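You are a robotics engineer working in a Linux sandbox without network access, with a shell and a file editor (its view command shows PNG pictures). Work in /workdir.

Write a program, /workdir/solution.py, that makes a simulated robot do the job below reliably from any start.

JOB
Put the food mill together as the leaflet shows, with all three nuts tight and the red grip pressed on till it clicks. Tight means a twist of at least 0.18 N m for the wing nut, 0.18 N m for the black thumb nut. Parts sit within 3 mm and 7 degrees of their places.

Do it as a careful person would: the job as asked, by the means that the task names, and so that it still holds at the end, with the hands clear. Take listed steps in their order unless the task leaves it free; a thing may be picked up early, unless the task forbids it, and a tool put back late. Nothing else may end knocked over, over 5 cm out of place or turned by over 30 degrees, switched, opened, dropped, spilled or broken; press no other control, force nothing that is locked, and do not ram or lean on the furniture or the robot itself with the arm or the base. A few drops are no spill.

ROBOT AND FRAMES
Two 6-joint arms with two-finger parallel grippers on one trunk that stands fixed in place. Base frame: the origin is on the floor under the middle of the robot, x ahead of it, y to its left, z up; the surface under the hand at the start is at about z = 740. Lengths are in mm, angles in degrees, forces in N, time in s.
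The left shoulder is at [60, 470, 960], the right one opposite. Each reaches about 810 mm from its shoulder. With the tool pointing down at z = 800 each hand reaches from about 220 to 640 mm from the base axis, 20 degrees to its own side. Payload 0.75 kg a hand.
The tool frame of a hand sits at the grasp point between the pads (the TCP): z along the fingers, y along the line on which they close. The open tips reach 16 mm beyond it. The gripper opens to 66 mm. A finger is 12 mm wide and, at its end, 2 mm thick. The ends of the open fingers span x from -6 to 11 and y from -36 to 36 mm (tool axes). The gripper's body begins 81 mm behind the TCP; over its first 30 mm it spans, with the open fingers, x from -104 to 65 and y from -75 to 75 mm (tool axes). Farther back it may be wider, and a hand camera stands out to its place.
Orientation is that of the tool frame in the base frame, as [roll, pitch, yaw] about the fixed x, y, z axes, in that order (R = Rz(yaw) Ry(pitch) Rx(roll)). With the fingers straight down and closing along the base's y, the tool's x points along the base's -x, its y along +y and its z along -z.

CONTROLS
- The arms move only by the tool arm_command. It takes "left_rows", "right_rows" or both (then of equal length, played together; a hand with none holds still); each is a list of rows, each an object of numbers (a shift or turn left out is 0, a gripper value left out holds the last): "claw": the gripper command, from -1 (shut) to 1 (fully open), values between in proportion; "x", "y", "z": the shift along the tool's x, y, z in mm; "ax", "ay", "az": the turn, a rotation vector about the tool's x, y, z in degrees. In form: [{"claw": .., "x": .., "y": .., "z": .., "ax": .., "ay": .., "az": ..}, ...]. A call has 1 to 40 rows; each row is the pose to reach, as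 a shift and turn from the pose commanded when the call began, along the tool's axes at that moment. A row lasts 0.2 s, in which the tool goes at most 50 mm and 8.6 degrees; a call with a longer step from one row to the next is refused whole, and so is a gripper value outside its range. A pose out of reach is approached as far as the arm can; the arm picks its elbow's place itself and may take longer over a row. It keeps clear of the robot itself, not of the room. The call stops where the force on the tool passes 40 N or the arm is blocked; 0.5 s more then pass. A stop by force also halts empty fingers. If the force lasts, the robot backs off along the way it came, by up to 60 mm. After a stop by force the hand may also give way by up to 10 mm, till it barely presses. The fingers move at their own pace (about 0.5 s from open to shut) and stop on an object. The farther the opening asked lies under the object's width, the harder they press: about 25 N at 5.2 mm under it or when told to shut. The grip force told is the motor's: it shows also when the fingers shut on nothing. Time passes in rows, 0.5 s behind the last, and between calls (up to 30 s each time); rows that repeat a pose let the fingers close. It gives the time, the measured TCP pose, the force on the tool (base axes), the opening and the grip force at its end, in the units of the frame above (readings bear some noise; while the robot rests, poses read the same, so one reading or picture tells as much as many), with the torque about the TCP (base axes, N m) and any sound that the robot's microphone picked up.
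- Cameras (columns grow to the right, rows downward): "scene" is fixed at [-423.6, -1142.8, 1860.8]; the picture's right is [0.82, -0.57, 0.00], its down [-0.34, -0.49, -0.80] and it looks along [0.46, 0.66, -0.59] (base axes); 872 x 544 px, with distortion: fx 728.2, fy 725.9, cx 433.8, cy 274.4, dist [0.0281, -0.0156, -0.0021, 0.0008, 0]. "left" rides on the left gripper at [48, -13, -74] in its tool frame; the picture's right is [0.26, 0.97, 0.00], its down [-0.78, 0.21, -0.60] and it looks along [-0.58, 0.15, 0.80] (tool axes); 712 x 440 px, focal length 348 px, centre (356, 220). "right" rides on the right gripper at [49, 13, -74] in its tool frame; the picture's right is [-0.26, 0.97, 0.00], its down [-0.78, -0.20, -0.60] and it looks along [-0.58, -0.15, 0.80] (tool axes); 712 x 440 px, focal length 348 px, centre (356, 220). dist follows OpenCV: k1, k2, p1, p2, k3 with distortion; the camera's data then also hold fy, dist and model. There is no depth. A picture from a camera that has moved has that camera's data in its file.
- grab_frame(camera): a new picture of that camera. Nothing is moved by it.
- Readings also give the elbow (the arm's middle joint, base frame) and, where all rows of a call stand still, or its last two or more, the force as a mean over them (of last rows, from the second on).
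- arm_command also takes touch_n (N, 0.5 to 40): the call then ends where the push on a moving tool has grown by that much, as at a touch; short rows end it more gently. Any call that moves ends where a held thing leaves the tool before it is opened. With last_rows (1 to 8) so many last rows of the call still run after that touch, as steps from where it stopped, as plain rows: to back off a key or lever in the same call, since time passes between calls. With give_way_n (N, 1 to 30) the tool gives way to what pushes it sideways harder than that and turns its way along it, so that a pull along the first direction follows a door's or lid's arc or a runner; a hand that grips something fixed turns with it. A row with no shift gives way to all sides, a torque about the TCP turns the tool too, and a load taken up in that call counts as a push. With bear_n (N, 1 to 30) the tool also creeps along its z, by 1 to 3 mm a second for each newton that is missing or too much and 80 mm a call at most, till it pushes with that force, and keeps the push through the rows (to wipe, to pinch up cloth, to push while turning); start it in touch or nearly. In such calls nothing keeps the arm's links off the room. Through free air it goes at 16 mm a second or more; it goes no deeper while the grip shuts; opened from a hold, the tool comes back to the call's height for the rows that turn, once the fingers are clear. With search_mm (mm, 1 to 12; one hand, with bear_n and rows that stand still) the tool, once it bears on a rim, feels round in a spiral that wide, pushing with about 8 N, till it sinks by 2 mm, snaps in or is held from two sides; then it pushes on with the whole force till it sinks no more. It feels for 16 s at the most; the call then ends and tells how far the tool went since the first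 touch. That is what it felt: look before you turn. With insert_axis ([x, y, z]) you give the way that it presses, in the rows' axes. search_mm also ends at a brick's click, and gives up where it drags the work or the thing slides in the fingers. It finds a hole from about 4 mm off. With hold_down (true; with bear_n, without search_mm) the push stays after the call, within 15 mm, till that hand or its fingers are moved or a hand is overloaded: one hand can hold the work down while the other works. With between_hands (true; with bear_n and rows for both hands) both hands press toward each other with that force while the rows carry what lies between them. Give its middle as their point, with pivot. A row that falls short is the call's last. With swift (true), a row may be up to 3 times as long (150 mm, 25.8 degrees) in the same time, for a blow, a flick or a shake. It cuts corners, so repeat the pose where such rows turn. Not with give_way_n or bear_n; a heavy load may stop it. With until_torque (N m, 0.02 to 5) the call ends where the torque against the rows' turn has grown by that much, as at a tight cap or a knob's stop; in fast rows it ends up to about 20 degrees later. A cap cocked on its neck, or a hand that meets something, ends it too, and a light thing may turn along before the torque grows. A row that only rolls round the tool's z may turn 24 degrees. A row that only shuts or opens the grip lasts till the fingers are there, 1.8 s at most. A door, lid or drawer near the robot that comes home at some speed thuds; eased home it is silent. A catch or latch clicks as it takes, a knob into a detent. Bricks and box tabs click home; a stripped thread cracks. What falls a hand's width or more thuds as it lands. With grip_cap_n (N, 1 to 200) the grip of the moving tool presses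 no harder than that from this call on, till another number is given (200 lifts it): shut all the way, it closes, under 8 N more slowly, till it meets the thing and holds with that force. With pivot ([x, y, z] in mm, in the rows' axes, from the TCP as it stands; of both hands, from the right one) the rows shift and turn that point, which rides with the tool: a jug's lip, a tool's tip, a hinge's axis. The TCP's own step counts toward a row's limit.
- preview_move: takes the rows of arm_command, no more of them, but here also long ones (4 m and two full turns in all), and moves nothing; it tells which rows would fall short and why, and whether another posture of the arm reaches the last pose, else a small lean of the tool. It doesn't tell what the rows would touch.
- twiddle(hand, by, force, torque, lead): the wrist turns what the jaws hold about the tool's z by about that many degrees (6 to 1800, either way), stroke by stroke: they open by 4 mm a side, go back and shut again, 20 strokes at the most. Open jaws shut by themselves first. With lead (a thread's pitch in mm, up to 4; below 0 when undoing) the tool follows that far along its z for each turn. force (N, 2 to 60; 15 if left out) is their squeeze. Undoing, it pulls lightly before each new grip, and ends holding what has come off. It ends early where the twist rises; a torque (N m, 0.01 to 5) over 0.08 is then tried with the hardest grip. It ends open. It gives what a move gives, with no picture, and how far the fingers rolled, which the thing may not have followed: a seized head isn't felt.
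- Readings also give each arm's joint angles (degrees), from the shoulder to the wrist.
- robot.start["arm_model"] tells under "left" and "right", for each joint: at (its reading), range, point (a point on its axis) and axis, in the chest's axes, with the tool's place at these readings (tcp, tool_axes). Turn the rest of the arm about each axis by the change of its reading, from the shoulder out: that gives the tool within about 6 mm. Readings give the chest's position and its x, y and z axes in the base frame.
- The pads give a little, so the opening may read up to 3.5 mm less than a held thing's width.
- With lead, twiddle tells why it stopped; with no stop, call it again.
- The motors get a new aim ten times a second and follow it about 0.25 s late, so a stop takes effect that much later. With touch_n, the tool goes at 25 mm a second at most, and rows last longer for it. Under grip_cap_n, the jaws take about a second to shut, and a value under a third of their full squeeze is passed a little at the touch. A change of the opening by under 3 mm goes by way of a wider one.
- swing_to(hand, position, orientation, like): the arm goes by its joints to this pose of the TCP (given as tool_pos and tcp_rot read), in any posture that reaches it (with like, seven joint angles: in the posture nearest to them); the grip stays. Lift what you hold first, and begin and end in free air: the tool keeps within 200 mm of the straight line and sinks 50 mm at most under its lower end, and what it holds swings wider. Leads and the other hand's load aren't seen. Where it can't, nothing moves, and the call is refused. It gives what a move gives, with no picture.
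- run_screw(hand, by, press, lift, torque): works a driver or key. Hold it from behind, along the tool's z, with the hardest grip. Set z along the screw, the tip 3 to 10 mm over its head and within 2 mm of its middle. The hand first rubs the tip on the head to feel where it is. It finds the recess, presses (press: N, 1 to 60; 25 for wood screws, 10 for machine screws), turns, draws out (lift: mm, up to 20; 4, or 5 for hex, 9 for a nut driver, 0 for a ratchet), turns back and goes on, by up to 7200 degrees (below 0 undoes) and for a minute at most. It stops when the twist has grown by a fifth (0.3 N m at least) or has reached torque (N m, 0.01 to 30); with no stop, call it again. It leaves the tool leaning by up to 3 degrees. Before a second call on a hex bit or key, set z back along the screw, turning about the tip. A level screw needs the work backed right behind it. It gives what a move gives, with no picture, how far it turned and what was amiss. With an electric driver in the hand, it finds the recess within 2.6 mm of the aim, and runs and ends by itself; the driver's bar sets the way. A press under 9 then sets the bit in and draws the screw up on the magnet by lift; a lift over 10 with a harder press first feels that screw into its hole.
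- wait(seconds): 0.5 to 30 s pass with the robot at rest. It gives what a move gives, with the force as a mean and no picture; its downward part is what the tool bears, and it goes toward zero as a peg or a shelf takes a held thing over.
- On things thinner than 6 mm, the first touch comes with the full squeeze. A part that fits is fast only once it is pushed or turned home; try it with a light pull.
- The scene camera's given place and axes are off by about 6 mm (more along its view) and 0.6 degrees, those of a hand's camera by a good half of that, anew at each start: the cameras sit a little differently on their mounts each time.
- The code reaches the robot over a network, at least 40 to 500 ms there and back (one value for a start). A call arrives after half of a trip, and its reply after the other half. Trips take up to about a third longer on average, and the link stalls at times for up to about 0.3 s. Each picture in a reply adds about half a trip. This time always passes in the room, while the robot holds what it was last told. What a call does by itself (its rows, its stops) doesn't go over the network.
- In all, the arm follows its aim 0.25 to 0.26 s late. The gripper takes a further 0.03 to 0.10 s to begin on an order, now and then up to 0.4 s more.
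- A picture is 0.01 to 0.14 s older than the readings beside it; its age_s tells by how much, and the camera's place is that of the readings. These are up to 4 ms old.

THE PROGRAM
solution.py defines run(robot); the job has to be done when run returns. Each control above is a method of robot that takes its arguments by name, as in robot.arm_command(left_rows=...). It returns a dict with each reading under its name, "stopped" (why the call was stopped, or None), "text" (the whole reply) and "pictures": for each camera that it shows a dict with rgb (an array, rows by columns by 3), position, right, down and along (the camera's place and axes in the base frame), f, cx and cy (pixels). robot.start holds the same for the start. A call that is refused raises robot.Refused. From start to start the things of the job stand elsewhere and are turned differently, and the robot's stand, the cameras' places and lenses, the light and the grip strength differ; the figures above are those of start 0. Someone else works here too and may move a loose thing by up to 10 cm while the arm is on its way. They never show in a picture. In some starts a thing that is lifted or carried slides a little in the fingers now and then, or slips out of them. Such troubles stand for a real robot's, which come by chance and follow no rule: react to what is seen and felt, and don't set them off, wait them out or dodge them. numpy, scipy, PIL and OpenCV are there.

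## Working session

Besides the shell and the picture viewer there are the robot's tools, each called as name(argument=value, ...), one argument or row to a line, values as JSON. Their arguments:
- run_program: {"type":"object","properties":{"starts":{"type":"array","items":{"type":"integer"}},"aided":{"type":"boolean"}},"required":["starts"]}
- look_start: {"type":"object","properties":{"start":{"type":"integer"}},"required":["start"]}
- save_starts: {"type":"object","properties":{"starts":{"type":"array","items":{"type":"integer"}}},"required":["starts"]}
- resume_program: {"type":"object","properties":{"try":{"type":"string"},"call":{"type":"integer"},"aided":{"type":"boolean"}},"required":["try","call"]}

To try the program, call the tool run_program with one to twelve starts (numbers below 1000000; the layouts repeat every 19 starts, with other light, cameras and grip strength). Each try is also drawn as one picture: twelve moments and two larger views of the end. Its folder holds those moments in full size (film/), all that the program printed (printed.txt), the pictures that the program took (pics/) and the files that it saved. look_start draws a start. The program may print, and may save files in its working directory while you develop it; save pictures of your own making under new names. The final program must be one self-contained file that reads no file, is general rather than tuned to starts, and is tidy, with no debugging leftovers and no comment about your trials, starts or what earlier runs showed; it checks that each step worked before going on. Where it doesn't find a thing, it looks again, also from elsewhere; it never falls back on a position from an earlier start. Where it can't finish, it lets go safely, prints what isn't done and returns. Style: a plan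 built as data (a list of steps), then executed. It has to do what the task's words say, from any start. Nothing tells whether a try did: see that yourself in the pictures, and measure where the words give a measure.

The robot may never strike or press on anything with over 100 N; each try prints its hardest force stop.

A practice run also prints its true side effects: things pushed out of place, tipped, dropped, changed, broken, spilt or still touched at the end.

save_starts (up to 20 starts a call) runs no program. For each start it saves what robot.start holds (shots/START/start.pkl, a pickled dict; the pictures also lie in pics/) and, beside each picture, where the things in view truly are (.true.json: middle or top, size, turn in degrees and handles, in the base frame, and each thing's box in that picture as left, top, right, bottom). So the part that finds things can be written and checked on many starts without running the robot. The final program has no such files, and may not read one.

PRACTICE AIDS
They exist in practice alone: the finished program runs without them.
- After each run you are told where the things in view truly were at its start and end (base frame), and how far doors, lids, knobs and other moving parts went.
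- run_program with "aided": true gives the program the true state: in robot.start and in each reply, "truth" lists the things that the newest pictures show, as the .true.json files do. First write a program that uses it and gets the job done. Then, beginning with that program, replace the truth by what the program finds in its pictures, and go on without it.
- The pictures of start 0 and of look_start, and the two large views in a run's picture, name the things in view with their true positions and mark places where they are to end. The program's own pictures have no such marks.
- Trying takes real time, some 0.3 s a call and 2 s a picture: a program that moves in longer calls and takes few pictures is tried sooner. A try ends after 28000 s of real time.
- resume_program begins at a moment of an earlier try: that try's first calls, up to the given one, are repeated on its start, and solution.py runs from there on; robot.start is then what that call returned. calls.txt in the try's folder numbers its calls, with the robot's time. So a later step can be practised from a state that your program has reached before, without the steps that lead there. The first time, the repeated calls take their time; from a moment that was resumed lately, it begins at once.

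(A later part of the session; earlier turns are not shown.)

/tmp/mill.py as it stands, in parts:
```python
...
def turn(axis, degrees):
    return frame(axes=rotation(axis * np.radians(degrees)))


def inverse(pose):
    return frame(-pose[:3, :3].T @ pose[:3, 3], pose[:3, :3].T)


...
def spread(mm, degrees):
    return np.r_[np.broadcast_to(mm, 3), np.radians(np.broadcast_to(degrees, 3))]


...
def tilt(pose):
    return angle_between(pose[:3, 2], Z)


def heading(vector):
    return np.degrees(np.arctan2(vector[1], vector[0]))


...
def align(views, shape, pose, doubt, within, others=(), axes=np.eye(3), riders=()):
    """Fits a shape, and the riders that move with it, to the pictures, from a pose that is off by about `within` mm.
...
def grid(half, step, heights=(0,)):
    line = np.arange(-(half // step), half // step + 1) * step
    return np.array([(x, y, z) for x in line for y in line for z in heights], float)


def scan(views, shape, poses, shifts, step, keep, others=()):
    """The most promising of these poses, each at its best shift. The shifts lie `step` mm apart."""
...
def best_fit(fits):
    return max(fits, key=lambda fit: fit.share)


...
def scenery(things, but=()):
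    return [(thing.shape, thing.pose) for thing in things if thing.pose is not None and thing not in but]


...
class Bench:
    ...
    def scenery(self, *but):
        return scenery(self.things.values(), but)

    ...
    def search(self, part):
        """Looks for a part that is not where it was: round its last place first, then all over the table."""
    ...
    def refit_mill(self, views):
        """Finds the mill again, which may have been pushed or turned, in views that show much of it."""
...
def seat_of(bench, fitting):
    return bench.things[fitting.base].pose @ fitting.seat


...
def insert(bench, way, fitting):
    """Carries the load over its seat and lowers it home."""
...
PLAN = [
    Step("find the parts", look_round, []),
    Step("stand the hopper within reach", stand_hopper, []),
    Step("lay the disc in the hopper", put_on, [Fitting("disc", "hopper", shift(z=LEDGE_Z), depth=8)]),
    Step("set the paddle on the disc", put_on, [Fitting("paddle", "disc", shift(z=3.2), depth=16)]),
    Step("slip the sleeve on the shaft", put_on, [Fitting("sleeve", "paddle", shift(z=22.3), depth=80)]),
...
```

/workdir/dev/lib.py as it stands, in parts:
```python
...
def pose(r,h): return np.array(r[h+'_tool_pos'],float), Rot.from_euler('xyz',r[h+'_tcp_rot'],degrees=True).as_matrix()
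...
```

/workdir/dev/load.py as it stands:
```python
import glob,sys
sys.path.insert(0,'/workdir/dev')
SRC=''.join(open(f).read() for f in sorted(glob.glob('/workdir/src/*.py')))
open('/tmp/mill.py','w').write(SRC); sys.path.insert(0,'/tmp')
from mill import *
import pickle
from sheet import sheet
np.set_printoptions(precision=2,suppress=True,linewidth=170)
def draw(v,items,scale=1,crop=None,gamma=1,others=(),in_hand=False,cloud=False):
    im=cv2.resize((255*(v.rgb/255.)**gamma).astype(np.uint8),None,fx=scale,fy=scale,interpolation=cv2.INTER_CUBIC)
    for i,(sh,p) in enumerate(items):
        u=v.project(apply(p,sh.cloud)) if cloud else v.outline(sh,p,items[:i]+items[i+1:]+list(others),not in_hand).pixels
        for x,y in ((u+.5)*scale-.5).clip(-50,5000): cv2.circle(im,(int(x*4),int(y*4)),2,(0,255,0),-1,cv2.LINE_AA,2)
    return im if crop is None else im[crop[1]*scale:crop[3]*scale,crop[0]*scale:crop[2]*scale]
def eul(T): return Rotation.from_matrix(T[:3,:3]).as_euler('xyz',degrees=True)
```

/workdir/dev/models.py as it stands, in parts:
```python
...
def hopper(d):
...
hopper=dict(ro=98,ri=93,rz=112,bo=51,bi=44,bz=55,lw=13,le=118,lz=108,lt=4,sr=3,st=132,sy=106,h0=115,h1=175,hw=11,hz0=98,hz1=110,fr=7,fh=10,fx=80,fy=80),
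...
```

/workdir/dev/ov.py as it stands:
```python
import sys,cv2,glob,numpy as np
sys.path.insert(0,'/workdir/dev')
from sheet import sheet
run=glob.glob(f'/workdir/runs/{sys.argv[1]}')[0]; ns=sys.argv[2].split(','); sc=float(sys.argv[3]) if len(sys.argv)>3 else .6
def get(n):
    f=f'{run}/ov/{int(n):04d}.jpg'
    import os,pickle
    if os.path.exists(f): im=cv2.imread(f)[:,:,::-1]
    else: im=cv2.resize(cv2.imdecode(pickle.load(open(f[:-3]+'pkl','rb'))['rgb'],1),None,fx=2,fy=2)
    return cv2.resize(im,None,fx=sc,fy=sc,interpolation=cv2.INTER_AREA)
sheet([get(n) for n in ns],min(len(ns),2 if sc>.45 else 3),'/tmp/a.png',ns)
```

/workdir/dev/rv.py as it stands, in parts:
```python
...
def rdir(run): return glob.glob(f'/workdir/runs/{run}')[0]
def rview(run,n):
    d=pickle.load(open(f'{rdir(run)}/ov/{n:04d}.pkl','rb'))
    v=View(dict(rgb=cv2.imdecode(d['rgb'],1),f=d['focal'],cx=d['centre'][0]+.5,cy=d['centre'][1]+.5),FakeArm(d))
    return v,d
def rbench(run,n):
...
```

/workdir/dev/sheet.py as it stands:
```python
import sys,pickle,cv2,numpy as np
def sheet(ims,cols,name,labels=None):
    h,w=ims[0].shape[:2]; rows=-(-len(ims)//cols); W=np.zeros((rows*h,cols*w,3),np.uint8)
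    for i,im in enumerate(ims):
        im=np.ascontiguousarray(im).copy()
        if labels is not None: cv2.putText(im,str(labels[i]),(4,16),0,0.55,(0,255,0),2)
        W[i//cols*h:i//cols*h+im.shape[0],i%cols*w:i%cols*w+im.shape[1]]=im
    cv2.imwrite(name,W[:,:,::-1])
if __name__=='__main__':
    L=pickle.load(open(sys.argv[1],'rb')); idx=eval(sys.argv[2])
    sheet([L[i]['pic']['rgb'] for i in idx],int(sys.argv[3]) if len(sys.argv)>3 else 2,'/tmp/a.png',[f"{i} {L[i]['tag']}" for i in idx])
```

```bash
cd /workdir; sed -n '/==== 1 /,/==== 2 /p' runs/028_start41/trace.txt | cut -c1-230;  sed -n '/==== 1 /,/==== 2 /p' runs/028_start48/trace.txt | cut -c1-200
```

```text
[  59   96s] ==== 1 stand the hopper within reach (cpu 26)
[  59   96s] slide [436.6 100.9] 0 [416.6  60.9] 0
[  62  119s]  track True [-0.2  0.9  0.1  0.1 -0.2 -0.2] 0.73 0.73 len1868
[  72  139s]  mill True [-1.   9.3  0.6 -0.1 -0.   7.7] 0.84 0.15 0.68 0.80 0.80 len4680
[  72  139s] slide [424.4  81.2] 9 [414.4  61.2] -1
[  74  143s]  track True [-0.2  0.6 -0.3  0.3 -0.1  0.2] 0.76 0.76 len1876
[  84  161s]  mill True [-2.4 10.5  0.6 -0.2 -0.   6.8] 0.83 0.13 0.67 0.80 0.80 len4692
[  84  161s] slide [420.3  81.1] 8 [420.3  61.1] -2
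[  88  172s]  track True [-1.5 -0.4 -0.3  0.1 -0.1 -0. ] 0.70 0.70 len1863
[ 100  197s]  mill True [-2.1 12.1  0.8 -0.2 -0.   7.3] 0.84 0.11 0.67 0.79 0.79 len4672
[ 105  207s] locate grip [289.4 141.8 741.6] t0 [-0.3  4.3  1.6  0.9 -0.8 -8.3] 0.42 0.42 0.20 0.14 0.42 0.39 len746 | true-off [  8.3 -45.3   1.7] tilt 0 z [740.0, 778.0]
[ 105  207s] take grip left cost 1.0 hold 27 tilt 7->7 open 43/43 to [400.  425.  748.9] t0
[ 107  212s] TROUBLE Trouble('the grip has moved')  <take:1727 <w:2195 <relay:1764 <stand_hopper:1945 <carry_out:2122
[ 111  217s] SEARCH grip
[ 115  224s] found [('disc', ([366.0, 314.0], 1)), ('paddle', ([520.0, 458.0], 0)), ('bar', ([479.0, -302.0], 4)), ('crank', ([543.0, -87.0], 1)), ('grip', ([281.0, 189.0], 0)), ('sleeve', ([650.0, 203.0], 1)), ('thumb nut', ([348
[ 119  230s] locate grip [281.1 189.2 741.8] t1 [-8.2 47.4  0.3 -0.2  0.9  5. ] 0.80 0.66 0.66 0.24 0.20 0.66 0.71 len831 | true-off [0.5 2.2 1.9] tilt 0 z [740.0, 778.0]
[ 119  230s] take grip left cost 1.4 hold 27 tilt 1->0 open 43/43 to [325.  425.  748.9] t0
[ 122  237s]  settle [-0.1  0.6  0.5]
[ 125  240s]  grip o26.6 [ 0.3 -0.2  0.5  0.   0.8 -0. ] 0.69 0.75 0.75 0.50 len509
[ 129  248s]  grip o26.6 [-0.1  0.  -0.2  0.1  0.4  0. ] 0.63 0.67 0.67 0.48 len515
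[ 130  250s] force left [-3.0, 1.5, 22.7]
[ 130  250s]  let go grip [324.9 424.5 750.7] t0
[ 140  267s] locate second wing nut [304.4  69.2 740.7] t2 [ 0.3  0.4  0.6 -0.7 -1.7 -0.9] 0.65 len560 | true-off [-1.   2.2  1.1] tilt 0 z [740.0, 757.0]
[ 140  267s] take second wing nut left cost 3.3 hold 4.5 tilt 30->28 open 30/30 to [575.  300.  748.9] t0
[ 144  276s]  settle [ 0.  -0.9 -0.1]
[ 147  280s]  grip o12.8 [-0.1 -0.1  0.3 -0.2  1.6 -0.3] 0.54 0.59 0.59 0.57 len464
[ 147  280s] TROUBLE Trouble('the left hand has no free way')  <route:1239 <travel:1244 <go:1260 <set_down:1752 <relay:1765 <stand_hopper:1945
[ 148  285s] TROUBLE Trouble('the left hand has no free way')  <route:1239 <travel:1244 <go:1260 <set_down:1752 <lay_aside:1777 <recover:1788
[ 153  304s]  grip o12.8 [ 0.1 -0.  -0.1  0.2 -1.1 -0. ] 0.62 0.63 0.66 0.65 len470
[ 154  306s]  let go second wing nut [299.1 224.4 741. ] t0
[ 157  310s] slide [416.7  78. ] 8 [416.7  58. ] -2
[ 161  317s]  track True [-0.6  1.  -1.5  0.4  0.   0.2] 0.70 0.70 len2173
[ 171  334s]  mill True [-7.8  9.4  0.4  0.1  0.1  6.6] 0.80 0.10 0.66 0.75 0.76 len4751
[ 171  334s] slide [416.1  76.8] 8 [386.1  56.8] -2
[ 173  339s]  track True [ 0.7 -0.5 -1.  -0.2  0.2 -0.2] 0.81 0.82 len2082
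[ 183  358s]  mill True [ 3.3  0.1  1.1 -0.   0.   1.4] 0.81 0.22 0.70 0.78 0.79 len4533
[ 183  358s] ==== 2 lay the disc in the hopper (cpu 63)
[  59  113s] ==== 1 stand the hopper within reach (cpu 24)
[  71  162s] locate sleeve [342.4  -6.8 741. ] t0 [-0.5 -1.5  1.1 -0.9  0.9 -1. ] 0.69 0.69 0.16 0.69 0.71 len822 | true-off [ 1.6 -8.7  1. ] tilt 0 z [740.0, 782.0]
[  71  162s] take sleeve right cost 1.2 hold 31 tilt 0->0 open 38/38 to [ 425.  -225.   748.9] t0
[  78  174s]  settle [ 0.1  0.2 -0.8]
[  81  177s]  grip o20.5 [-0.4  0.2  0.2  0.1 -0.3  0. ] 0.75 0.70 0.75 0.71 len453
[  85  186s]  grip o20.7 [ 0.  0. -0.  0.  0. -0.] 0.85 0.74 0.73 0.85 len455
[  86  189s]  let go sleeve [ 424.8 -224.5  749.2] t0
[  89  193s] slide [474.6   5.3] -1 [404.6  35.3] -1
[  93  200s]  track True [-0.1  0.4  1.2  0.  -0.1 -0.3] 0.71 0.72 len1921
[ 105  230s]  mill True [-3.6 -4.1  0.2 -0.  -0.  -1.9] 0.77 0.25 0.66 0.74 0.76 len4722
[ 105  230s] slide [418.9  19.4] -5 [408.9  39.4] -5
[ 109  242s]  track True [-0.3 -1.7  0.4  0.1  0.3 -0. ] 0.67 0.68 len2377
[ 121  268s]  mill True [-2.8 -1.9 -0.  -0.1 -0.   2.5] 0.82 0.69 0.67 0.79 0.79 len4739
[ 121  268s] slide [419.   28.9] -4 [409.   38.9] -4
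[ 125  279s]  track True [-1.  -1.6  0.9  0.2  0.3  0.2] 0.70 0.70 len2344
[ 137  307s]  mill True [ 0.9 -0.9  0.2 -0.   0.   1.9] 0.81 0.69 0.65 0.77 0.78 len4729
[ 137  307s] slide [419.3  30.4] -3 [409.3  40.4] -3
[ 141  318s]  track True [-0.4 -1.5  0.8  0.1  0.2  0. ] 0.68 0.70 len2388
[ 153  345s]  mill True [-2.4 -1.5  0.2 -0.  -0.   2. ] 0.82 0.69 0.70 0.78 0.77 len4741
[ 153  345s] slide [419.4  30.8] -3 [409.4  40.8] -3
[ 157  356s]  track True [-0.  -1.9  0.7  0.1  0.2  0.1] 0.70 0.70 len2401
[ 169  383s]  mill True [-1.3 -2.2  0.5  0.4  0.2  2.5] 0.51 0.35 0.43 0.50 0.53 len4727
[ 169  383s] slide [420.6  31.1] -2 [410.6  41.1] 8
[ 173  395s]  track True [-1.4 -0.2 -0.6 -0.5 -0.2  0.1] 0.70 0.70 len1871
[ 185  423s]  mill True [ -0.2 -10.9   0.2   0.   -0.   -6. ] 0.77 0.12 0.62 0.74 0.73 len4823
[ 185  423s] slide [415.5  27.2] 0 [405.5  37.2] 0
[ 189  434s]  track True [-1.4 -1.2 -0.2 -0.2 -0.  -0.6] 0.74 0.73 len1874
[ 201  463s]  mill True [-1.1 -1.5 -0.2 -0.   0.1 -2. ] 0.75 0.64 0.66 0.75 0.71 len4714
[ 201  463s] ==== 2 lay the disc in the hopper (cpu 56)
```

```bash
cd /workdir; sed -n '/==== 5 /,/==== 6 /p' runs/028_start38/trace.txt | cut -c1-200 | head -70; ls runs/028_start38/ov | grep jpg | tr '\n' ' '; python dev/ov.py 028_start38 209,211,213,215 0.6
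```

```text
[ 150  300s] ==== 5 lay the bar over shaft and studs (cpu 41)
[ 156  317s] locate bar [ 340.2 -298.5  750.6] t12 [-0.  -0.5  2.5  3.8 -2.6  0.3] 0.93 0.93 0.45 0.93 0.93 len2075 | true-off [5.7 0.9 3.4] tilt 4 z [740.0, 762.0]
[ 156  317s] take bar right cost 2.9 hold 3.9 tilt 33->35 open 38/38 to [388.  104.1 852.9] t0
[ 162  330s] force right [-13.2, -5.9, 21.7]
[ 163  331s] force right [-13.1, -5.8, 22.6]
[ 164  332s] force right [-16.2, -7.5, 27.3]
[ 165  334s] force right [-16.5, -5.9, 29.8]
[ 166  334s] force right [-17.9, -6.9, 30.1]
[ 167  336s] force right [-18.4, -7.3, 31.0]
[ 167  336s]  settle [-2.7  1.3  2.6]
[ 170  339s]  grip o21.8 [ 0.3 -0.3  3.5  0.6 -4.1 -0.4] 0.64 0.79 0.79 0.79 len1245
[ 175  354s]  grip o21.8 [-0.3 -0.1  0.4  0.2 -0.8 -0. ] 0.74 0.72 0.75 0.75 len1263
[ 175  354s]  track True [ 1.1 -3.  -1.1 -0.2 -0.2 -0.6] 0.79 0.66 len1476
[ 178  357s]  grip o21.8 [-0.1 -0.1  0.2 -0.1  0.7  0.1] 0.79 0.80 0.80 0.80 len1265
[ 178  357s]  track True [-0.1 -0.3 -0.1 -0.2  0.  -0.6] 0.69 0.68 len2665
[ 185  366s]  settle [-0.4  0.1 -1.9]
[ 186  369s]    low [ 1.1  0.3  0.2 -0.3 -0.2 -0.2] z 143.9 F [1.3 1.9 3. ]
[ 187  370s]    low [ 1.1  0.   0.  -0.2 -0.2 -0.2] z 134.7 F [1.  1.5 4.9]
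[ 188  372s]    low [ 1.9  0.7  4.8  0.2  0.  -0.2] z 130.5 F [ 0.  -1.6  9.9]
[ 189  373s]    low [ 1.6  0.3  4.1  0.3 -0.1 -0.5] z 130.6 F [-0.5 -2.2  8.5]
[ 190  375s]    low [ 3.7  1.2  4.1  0.8  0.  -0.6] z 130.5 F [ 1.9 -1.2  8.1]
[ 191  376s]    low [ 1.4  2.2  4.1  0.4 -0.8  0.1] z 130.5 F [ 1.6 -1.1  8. ]
[ 192  378s]    low [ 2.7 -0.6  4.2  0.2 -0.8  0.4] z 130.6 F [-6.1 -8.7  4.7]
[ 193  380s]    low [ 2.1 -0.3  0.3  0.1 -0.3 -0.1] z 126.8 F [1.8 2.9 3.5]
[ 194  382s]    low [ 2.5  0.8  3.2  0.3 -0.4 -0.3] z 121.0 F [4.3 2.7 8.3]
[ 195  383s]    low [ 0.8 -1.1  4.   0.5  0.1 -0.3] z 121.0 F [ -9.2 -12.5   5. ]
[ 196  385s]    low [ 2.7 -0.4  3.9  0.4  0.2 -0.4] z 120.9 F [ -9.  -13.5   6.3]
[ 197  386s]    low [ 0.9  1.   3.9  0.3 -0.1  0.1] z 120.9 F [ 0.  -4.6 10. ]
[ 198  388s]    low [ 2.6 -1.6  3.9  0.  -0.2  0.2] z 120.9 F [ -8.8 -16.3   9.8]
[ 199  391s]    low [ 0.9  0.9  3.3  0.6 -0.5  0.1] z 120.4 F [ 9.  12.4 -2.4]
[ 200  393s]    low [-2.5 -0.6 -1.4 -0.4  0.2 -0. ] z 115.6 F [-10.2 -11.6   2.5]
[ 201  395s]    low [-1.1  0.9  4.   0.3  0.5 -0.2] z 113.2 F [-1.6 -4.1  9.8]
[ 201  395s]  lower -> 1.5 F [-1.6 -4.1  9.8]
[ 201  395s]  let go bar [389.6 103.  853.2] t1
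[ 211  417s]  mill True [-0.7  4.   0.9  0.5  0.2  1.3] 0.60 0.26 0.56 0.59 0.56 len3233
[ 211  417s]  on mill paddle [-1.   0.8  0.   0.  -0.   2.3] 0.33 0.29 0.33 0.39 len1066
[ 211  417s]  inspect bar [  2.9   0.2   4.9   0.2  -4.6 179.6] 0.57 0.77 0.30 0.20 len1992 | true-off [5.5 3.6 5.3] tilt 0 z [852.0, 860.0]
[ 211  417s] TROUBLE Trouble('the bar does not sit in its place')  <put_on:1992 <carry_out:2122
[ 215  425s]  mill True [ 0.2 -0.1  0.7 -0.2 -0.2 -0.2] 0.75 0.70 0.65 0.71 0.70 len3284
[ 215  425s]  on mill paddle [ 0.9 -0.4 -0.  -0.  -0.  -1.9] 0.43 0.40 0.45 0.41 len955
[ 215  425s]  inspect bar [  1.8  -0.8   2.4  -0.3  -2.1 179.8] 0.58 0.84 0.24 0.26 len1849 | true-off [6.3 2.9 3.5] tilt 0 z [852.0, 860.0]
[ 219  434s] locate bar [389.4 106.6 855.1] t1 [ 0.2 -0.3 -0.5 -0.2 -0.2 -0. ] 0.86 len1711 | true-off [6.5 2.6 3. ] tilt 0 z [852.0, 860.0]
[ 219  434s] take bar left cost 2.2 hold 3.9 tilt 1->0 open 38/38 to [388.2 105.1 853.3] t0
[ 223  444s]  settle [ 0.4 -0.7  0.9]
[ 226  448s]  grip o20.9 [-1.5  0.1  3.  -1.  -1.   0.1] 0.70 0.86 0.75 0.69 len848
[ 229  451s]  grip o20.9 [-0. -0. -0.  0.  0.  0.] 0.80 0.80 0.67 0.76 len848
[ 229  451s]  track True [ 0.3  0.4 -0.1  0.   0.  -0.2] 0.70 0.75 len1301
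[ 232  454s]  grip o20.9 [-0.1  0.   0.1 -0.1 -0.  -0. ] 0.80 0.80 0.71 0.77 len849
[ 232  454s]  track True [ 0.4 -0.2  0.3 -0.  -0.3  0.1] 0.70 0.70 len2658
[ 239  463s]  settle [-0.3  0.6  0.1]
[ 240  466s]    low [-0.1 -0.8 -0.1 -0.3 -0.2 -0.1] z 145.3 F [ 0.7 -1.9  3.3]
[ 241  467s]    low [ 1.  -1.   1.6 -0.1 -0.1  0.1] z 138.0 F [ 2.1 -0.6  3.5]
[ 242  469s]    low [ 0.7 -0.6  0.4 -0.1 -0.1  0. ] z 127.8 F [ 1.7 -1.5  2.7]
[ 243  470s]    low [ 0.8 -0.9  0.7  0.   0.1  0. ] z 119.1 F [ 1.8 -1.3  2.2]
[ 244  472s]    low [ 1.1 -1.1  0.5 -0.1 -0.  -0.1] z 111.4 F [ 3.3 -4.4  7. ]
[ 244  472s]  lower -> -2.0 F [ 3.3 -4.4  7. ]
[ 244  472s]  let go bar [389.6 104.3 851.4] t0
[ 251  484s]  mill True [-0.5  0.  -0.5 -0.   0.4  0. ] 0.80 0.77 0.76 0.77 0.73 len3307
[ 251  484s]  on mill paddle [ 0.2 -0.4 -0.  -0.  -0.  -0.1] 0.51 0.52 0.53 0.38 len1055
[ 251  484s]  inspect bar [   0.1   -0.3    1.7    0.5    0.9 -179.8] 0.87 0.87 0.24 0.22 len1749 | true-off [7.  2.5 2.5] tilt 0 z [852.0, 860.0]
[ 251  484s] ==== 6 choose a stud for each wing nut (cpu 52)
0061.jpg 0063.jpg 0065.jpg 0069.jpg 0072.jpg 0075.jpg 0084.jpg 0086.jpg 0088.jpg 0090.jpg 0093.jpg 0097.jpg 0100.jpg 0103.jpg 0114.jpg 0116.jpg 0118.jpg 0120.jpg 0122.jpg 0126.jpg 0129.jpg 0132.jpg 0148.jpg 0150.jpg 0154.jpg 0156.jpg 0160.jpg 0170.jpg 0175.jpg 0178.jpg 0209.jpg 0211.jpg 0213.jpg 0215.jpg 0217.jpg 0219.jpg 0222.jpg 0226.jpg 0229.jpg 0232.jpg 0249.jpg 0251.jpg 0255.jpg 0257.jpg 0259.jpg 0263.jpg 0266.jpg 
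```

View /tmp/a.png

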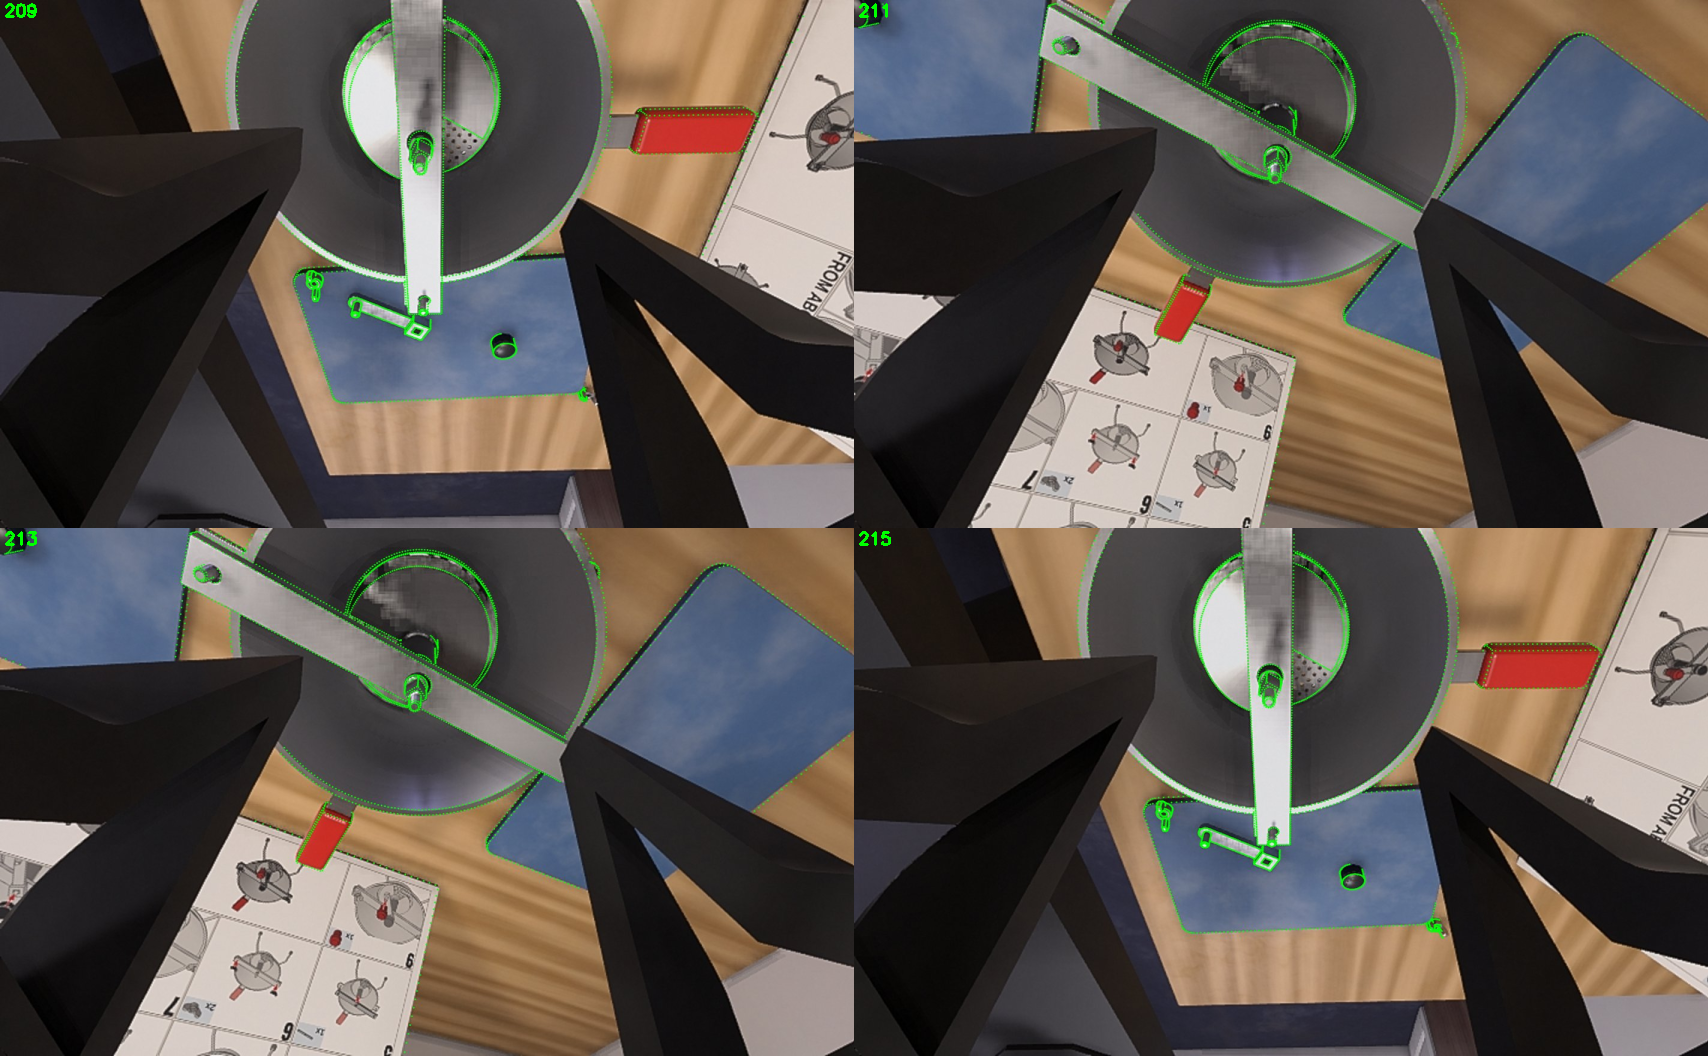

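```bash
cd /workdir; python dev/ov.py 028_start38 154,156,160,170 0.6; grep -h "locate" runs/028_*/trace.txt | sed -E 's/\[ *[0-9]+ +[0-9]+s\] //; s/\] (False|\[[^]]*\]) .*\| /] /; s/ z \[.*//' | sed -E 's/\] t([0-9]+) .*true-off/] t\1 off/' | sort | cut -c8-120
```

```text
bar [ 340.2 -298.5  750.6] t12 off [5.7 0.9 3.4] tilt 4
bar [ 406.8 -411.4  746.6] t7 off [ 0.8 -3.8  1.5] tilt 7
bar [ 456.  -348.1  751.3] t0 off [ -1.  -10.1   2.2] tilt 0
bar [ 480.1 -301.6  747.9] t3 off [-2.   0.2  0.8] tilt 3
bar [ 540.7 -437.3  743.5] t1 off [4.6 2.8 3.4] tilt 0
bar [ 577.1 -304.2  748.6] t4 off [-1.9 -5.5  1.5] tilt 4
bar [389.4 106.6 855.1] t1 off [6.5 2.6 3. ] tilt 0
disc [284.9 229.2 750.1] t13 off [ 3.5  4.2 -3.4] tilt 12
disc [297.9 326.5 749.6] t2 off [8.  3.5 0.5] tilt 0
disc [366.1 314.4 749.5] t1 off [1.1 2.4 0.7] tilt 0
disc [386.2 327.8 750.2] t0 off [ 6.2 -8.2  1.7] tilt 0
disc [415.  324.5 750.7] t1 off [ 3.  -2.5  2. ] tilt 0
disc [452.3 213.  750. ] t1 off [ 4.3 -3.   1.2] tilt 0
first wing nut [ 330.5 -313.8  740.8] t0 off [-2.5  1.1  1.2] tilt 0
first wing nut [ 412.1 -412.   742. ] t1 off [-2.9 -9.1  2.4] tilt 0
first wing nut [ 508.7 -147.7  742.1] t1 off [ 1.8 -4.8  2.5] tilt 0
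first wing nut [ 568.  -271.2  742.8] t0 off [ 4.  -1.2  2.2] tilt 1
first wing nut [ 618.9 -134.6  750.7] t1 off [-0.2 -5.6  2.1] tilt 0
first wing nut [ 679.8 -376.3  743.3] t1 off [4.7 2.8 3.7] tilt 0
grip [281.1 189.2 741.8] t1 off [0.5 2.2 1.9] tilt 0
grip [289.4 141.8 741.6] t0 off [  8.3 -45.3   1.7] tilt 0
paddle [357.9 369.4 743.4] t14 off [  6.3 -12.4  -0.3] tilt 14
paddle [372.2 409.1 745.1] t11 off [-0.6 -3.3  2.2] tilt 10
paddle [473.9 415.1 749.7] t0 off [8.5 2.1 0.1] tilt 0
paddle [502.3 242.6 749.8] t0 off [ 5.3 -9.4  0.2] tilt 0
paddle [506.  238.1 749.7] t0 off [ 5.  -8.9  0.1] tilt 0
paddle [519.4 458.8 748.2] t0 off [ 1.5  0.8 -1.4] tilt 0
paddle [567.6 373.4 750.6] t0 off [ 3.6 -5.6  1. ] tilt 0
second wing nut [304.4  69.2 740.7] t2 off [-1.   2.2  1.1] tilt 0
sleeve [ 424.3 -224.9  750.2] t1 off [ -0.8 -10.1   1.2] tilt 0
sleeve [342.4  -6.8 741. ] t0 off [ 1.6 -8.7  1. ] tilt 0
sleeve [360.4 430.  751.1] t1 off [8.2 2.8 2.1] tilt 0
sleeve [474.1 429.9 751.2] t0 off [ 4.  -3.   2.2] tilt 0
sleeve [491.  335.1 750. ] t0 off [ 4.9 -3.   1. ] tilt 0
sleeve [549.4 339.7 752. ] t0 off [1.4 3.9 3. ] tilt 0
sleeve [647.8 205.1 739.7] t1 off [-0.4  1.1 -0.3] tilt 0
```

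View /tmp/a.png

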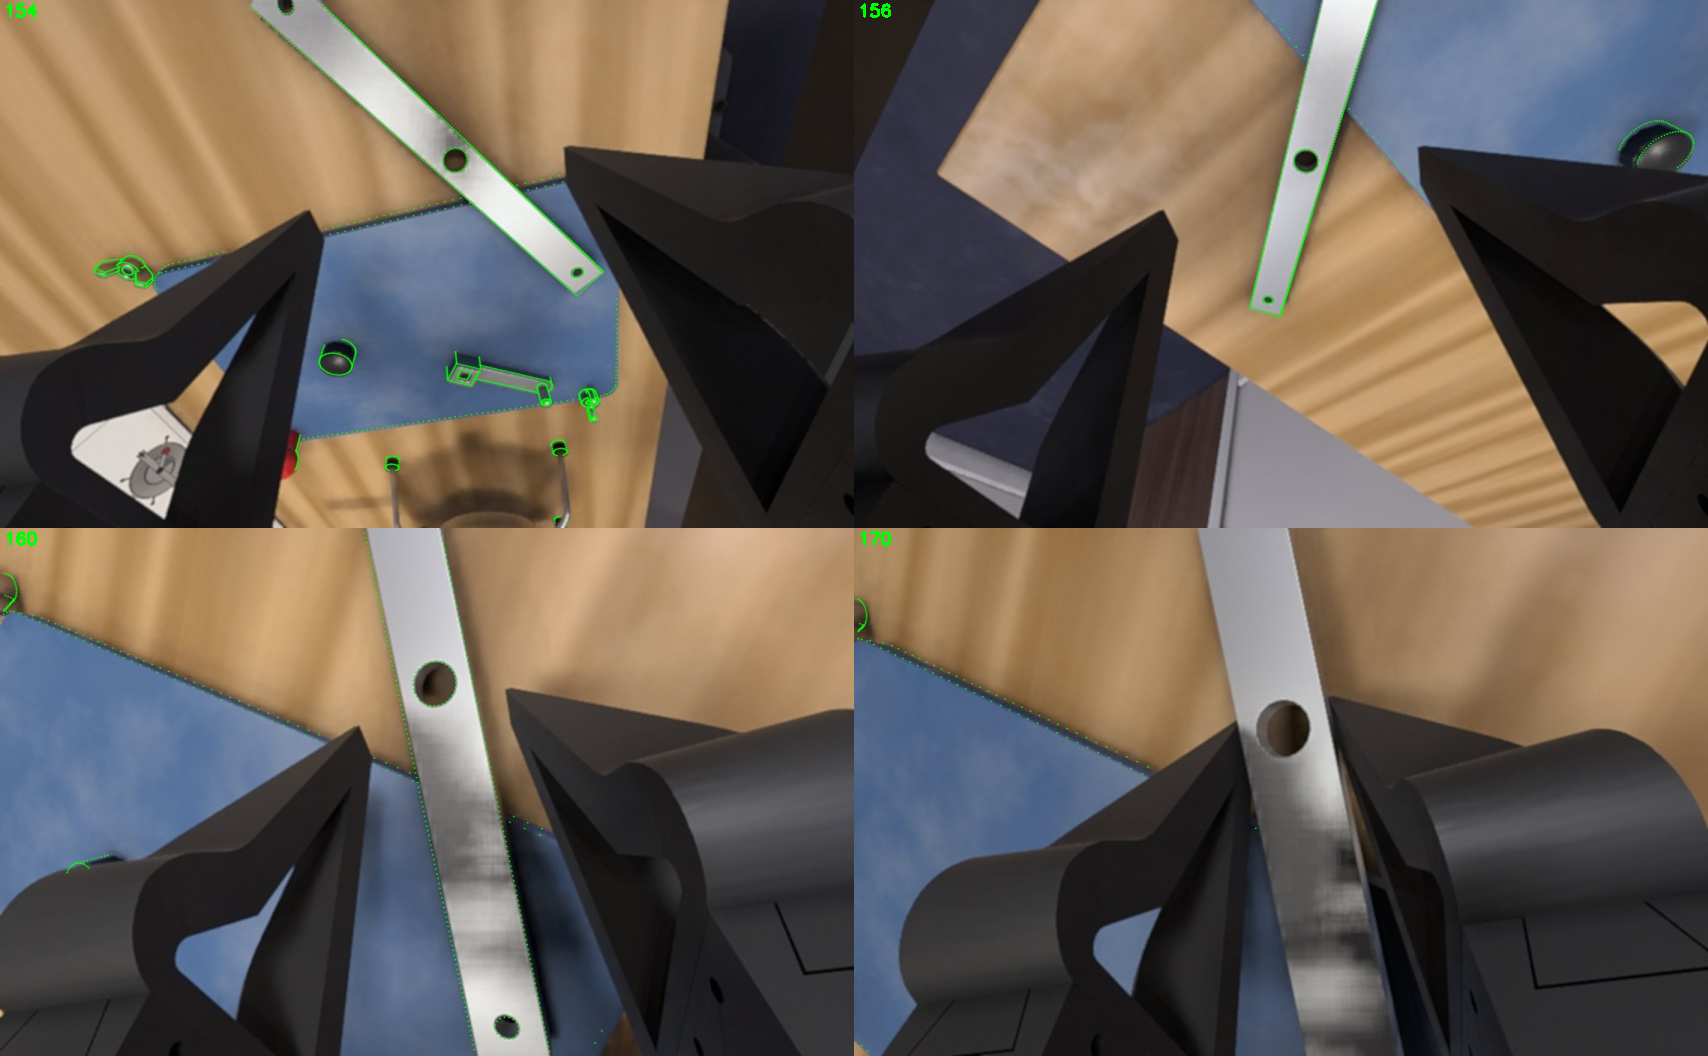

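```bash
cd /workdir; cat >> dev/rv.py <<'EOF'
import os
def pair(run,last):
    prev=max(int(f[:4]) for f in os.listdir(rdir(run)+'/ov') if int(f[:4])<last)
    b,v,held,d=rbench(run,last); return b,[rview(run,prev)[0],v],d
def lines(run,pat):
    import re
    return [(int(l[1:5]),l) for l in open(rdir(run)+'/trace.txt') if re.search(pat,l)]
EOF
cat > /tmp/t3.py <<'EOF'
import sys; sys.path.insert(0,'/workdir/dev')
from rv import *
np.set_printoptions(precision=1)
FIT={s.fittings[0].part:s.fittings[0] for s in PLAN if len(s.fittings)==1}
for run in sorted(glob.glob('/workdir/runs/028_*')):
  run=run.split('/')[-1]
  for n,l in lines(run,'inspect (bar|sleeve|disc|paddle)'):
    name=l.split('inspect ')[1].split(' ')[0]
    b,V,d=pair(run,n); p=b.things[name]; p.fitted=False
    b.refit_mill(V); F=FIT[name]; out=[]
    for mode in (0,1):
        if mode:
            for v in V:
                f=align([v],b.hopper.shape,b.hopper.pose,spread(.7,.2),1,b.scenery(b.hopper))
                v.camera=b.hopper.pose@inverse(f.pose)@v.camera; v.eye=v.camera[:3,3]
        seat=seat_of(b,F); start=seat@turn(Z,heading((inverse(seat)@p.pose)[:3,0])); o=b.scenery(p)
        found=scan(V,p.shape,[start@turn(Z,y) for y in (-3,0,3)],grid(3,1.5,np.arange(-7.5,15,1.5)),1.5,2,o)
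        f=best_fit([align(V,p.shape,s,spread((1.5,1.5,3),(3,3,5)),1.5,o) for s in [start]+found])
        t=align(V,p.shape,start,spread((1,1,.4),(.3,.3,3)),1.5,o)
        s=inverse(seat)@f.pose; st=inverse(seat)@t.pose
        out.append(f'{s[:3,3]} t{tilt(s):.1f} {f.share:.2f} | z{st[2,3]:.1f} {t.share:.2f}')
    print(run[-2:],n,name[:4],'   '.join(out))
EOF
export OMP_NUM_THREADS=1 OPENBLAS_NUM_THREADS=1; python /tmp/t3.py | sort -k3,3
```

```text
38 211 bar [2.9 0.2 4.9] t3.0 0.77 | z-0.5 0.49   [ 1.1 -0.8  0.6] t0.2 0.86 | z0.4 0.86
38 215 bar [ 1.8 -0.9  2.4] t1.3 0.83 | z-0.2 0.41   [ 1.  -0.9  0.5] t0.3 0.87 | z0.3 0.86
38 251 bar [ 0.1 -0.3  1.7] t0.7 0.87 | z1.1 0.86   [-0.1 -0.4  0.5] t0.2 0.87 | z0.3 0.87
41 325 bar [ 1.3 -0.2  0.7] t0.9 0.88 | z0.5 0.88   [ 1.1 -0.2  0.6] t0.7 0.88 | z0.4 0.88
46 210 bar [0.7 0.2 1. ] t0.7 0.80 | z0.5 0.78   [0.4 0.2 0.3] t0.4 0.83 | z0.2 0.82
47 220 bar [ 1.9 -0.3  2.2] t0.4 0.80 | z1.6 0.78   [ 1.1 -0.4  0.6] t1.1 0.83 | z0.4 0.84
47 224 bar [ 1.1 -0.3  0.7] t1.1 0.84 | z0.6 0.85   [ 1.1 -0.3  0.7] t1.2 0.84 | z0.5 0.85
48 379 bar [2.3 0.2 3.2] t0.4 0.75 | z1.1 0.56   [ 1.2 -0.6  1.1] t0.4 0.81 | z0.5 0.83
48 383 bar [ 1.5 -0.7  0.8] t0.6 0.79 | z0.5 0.76   [ 1.  -0.8  0.4] t0.4 0.81 | z0.4 0.80
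51 218 bar [-0.4  0.6  1.8] t1.3 0.76 | z0.7 0.69   [0.1 0.3 0.9] t1.7 0.79 | z0.6 0.79
38 86 disc [-0.2  0.1  1.4] t2.0 0.58 | z-0.3 0.55   [-1.  -0.2  0.5] t1.0 0.67 | z0.0 0.67
41 210 disc [-0.2  0.3  0.2] t1.2 0.70 | z0.0 0.69   [-0.   0.6 -0.2] t0.5 0.67 | z-0.1 0.67
46 103 disc [-0.2 -0.3  1.3] t1.1 0.67 | z0.4 0.65   [-0.2 -0.1  1.2] t2.2 0.56 | z-0.2 0.48
47 115 disc [0.1 0.4 0.7] t0.5 0.68 | z0.6 0.68   [0.3 0.5 0.3] t0.3 0.70 | z0.2 0.69
48 227 disc [ 0.1 -0.   0.6] t1.5 0.66 | z0.3 0.63   [-0.2 -0.5 -0.1] t0.7 0.67 | z-0.1 0.69
51 107 disc [-0.3  0.1  1.4] t0.8 0.63 | z0.7 0.59   [-0.2 -0.1  0.5] t0.6 0.64 | z0.4 0.63
38 116 padd [ 1.4 -0.5  0.6] t0.2 0.54 | z0.2 0.46   [ 1.4 -0.9 -0.5] t0.3 0.63 | z-0.1 0.62
41 241 padd [ 0.3 -0.1 -0.2] t0.1 0.64 | z-0.1 0.64   [ 0.5 -0.2 -0.6] t0.0 0.67 | z-0.4 0.65
46 135 padd [-0.8  0.3 -0.4] t0.3 0.67 | z-0.2 0.67   [-1.  -0.  -0.7] t0.2 0.72 | z-0.5 0.70
47 151 padd [-0.2  0.1  0.6] t0.3 0.56 | z0.4 0.56   [-0.2 -0.4 -0.2] t0.3 0.63 | z-0.1 0.63
48 280 padd [ 0.9 -0.6 -0.4] t0.2 0.71 | z-0.3 0.65   [ 1.  -0.6 -0.7] t0.2 0.74 | z-0.5 0.66
51 141 padd [-0.1 -0.3  1.3] t0.2 0.50 | z0.4 0.48   [-0.2 -0.7  0.6] t0.4 0.54 | z-0.1 0.54
38 150 slee [-0.1 -0.9 -0.1] t0.4 0.69 | z-0.0 0.69   [ 0.2 -0.4 -0.8] t0.6 0.71 | z-0.1 0.72
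41 283 slee [ 0.6  0.5 -0.2] t0.0 0.75 | z-0.1 0.75   [ 0.4  0.7 -0.4] t0.2 0.75 | z-0.2 0.74
46 170 slee [ 0.5 -0.1  0.2] t0.3 0.71 | z0.1 0.71   [ 0.3 -0.   0.2] t0.6 0.72 | z0.0 0.70
47 185 slee [ 0.2  0.2 -0.2] t0.4 0.67 | z-0.1 0.67   [ 0.2  0.1 -1.1] t0.4 0.69 | z-0.3 0.69
48 326 slee [ 0.4 -0.4  0.3] t1.0 0.63 | z0.1 0.66   [ 1.4 -0.8 -0. ] t0.5 0.69 | z-0.0 0.70
51 177 slee [ 0.1 -0.8  0.5] t0.8 0.47 | z0.1 0.47   [ 0.5 -0.2 -0.5] t0.4 0.53 | z-0.0 0.52
```

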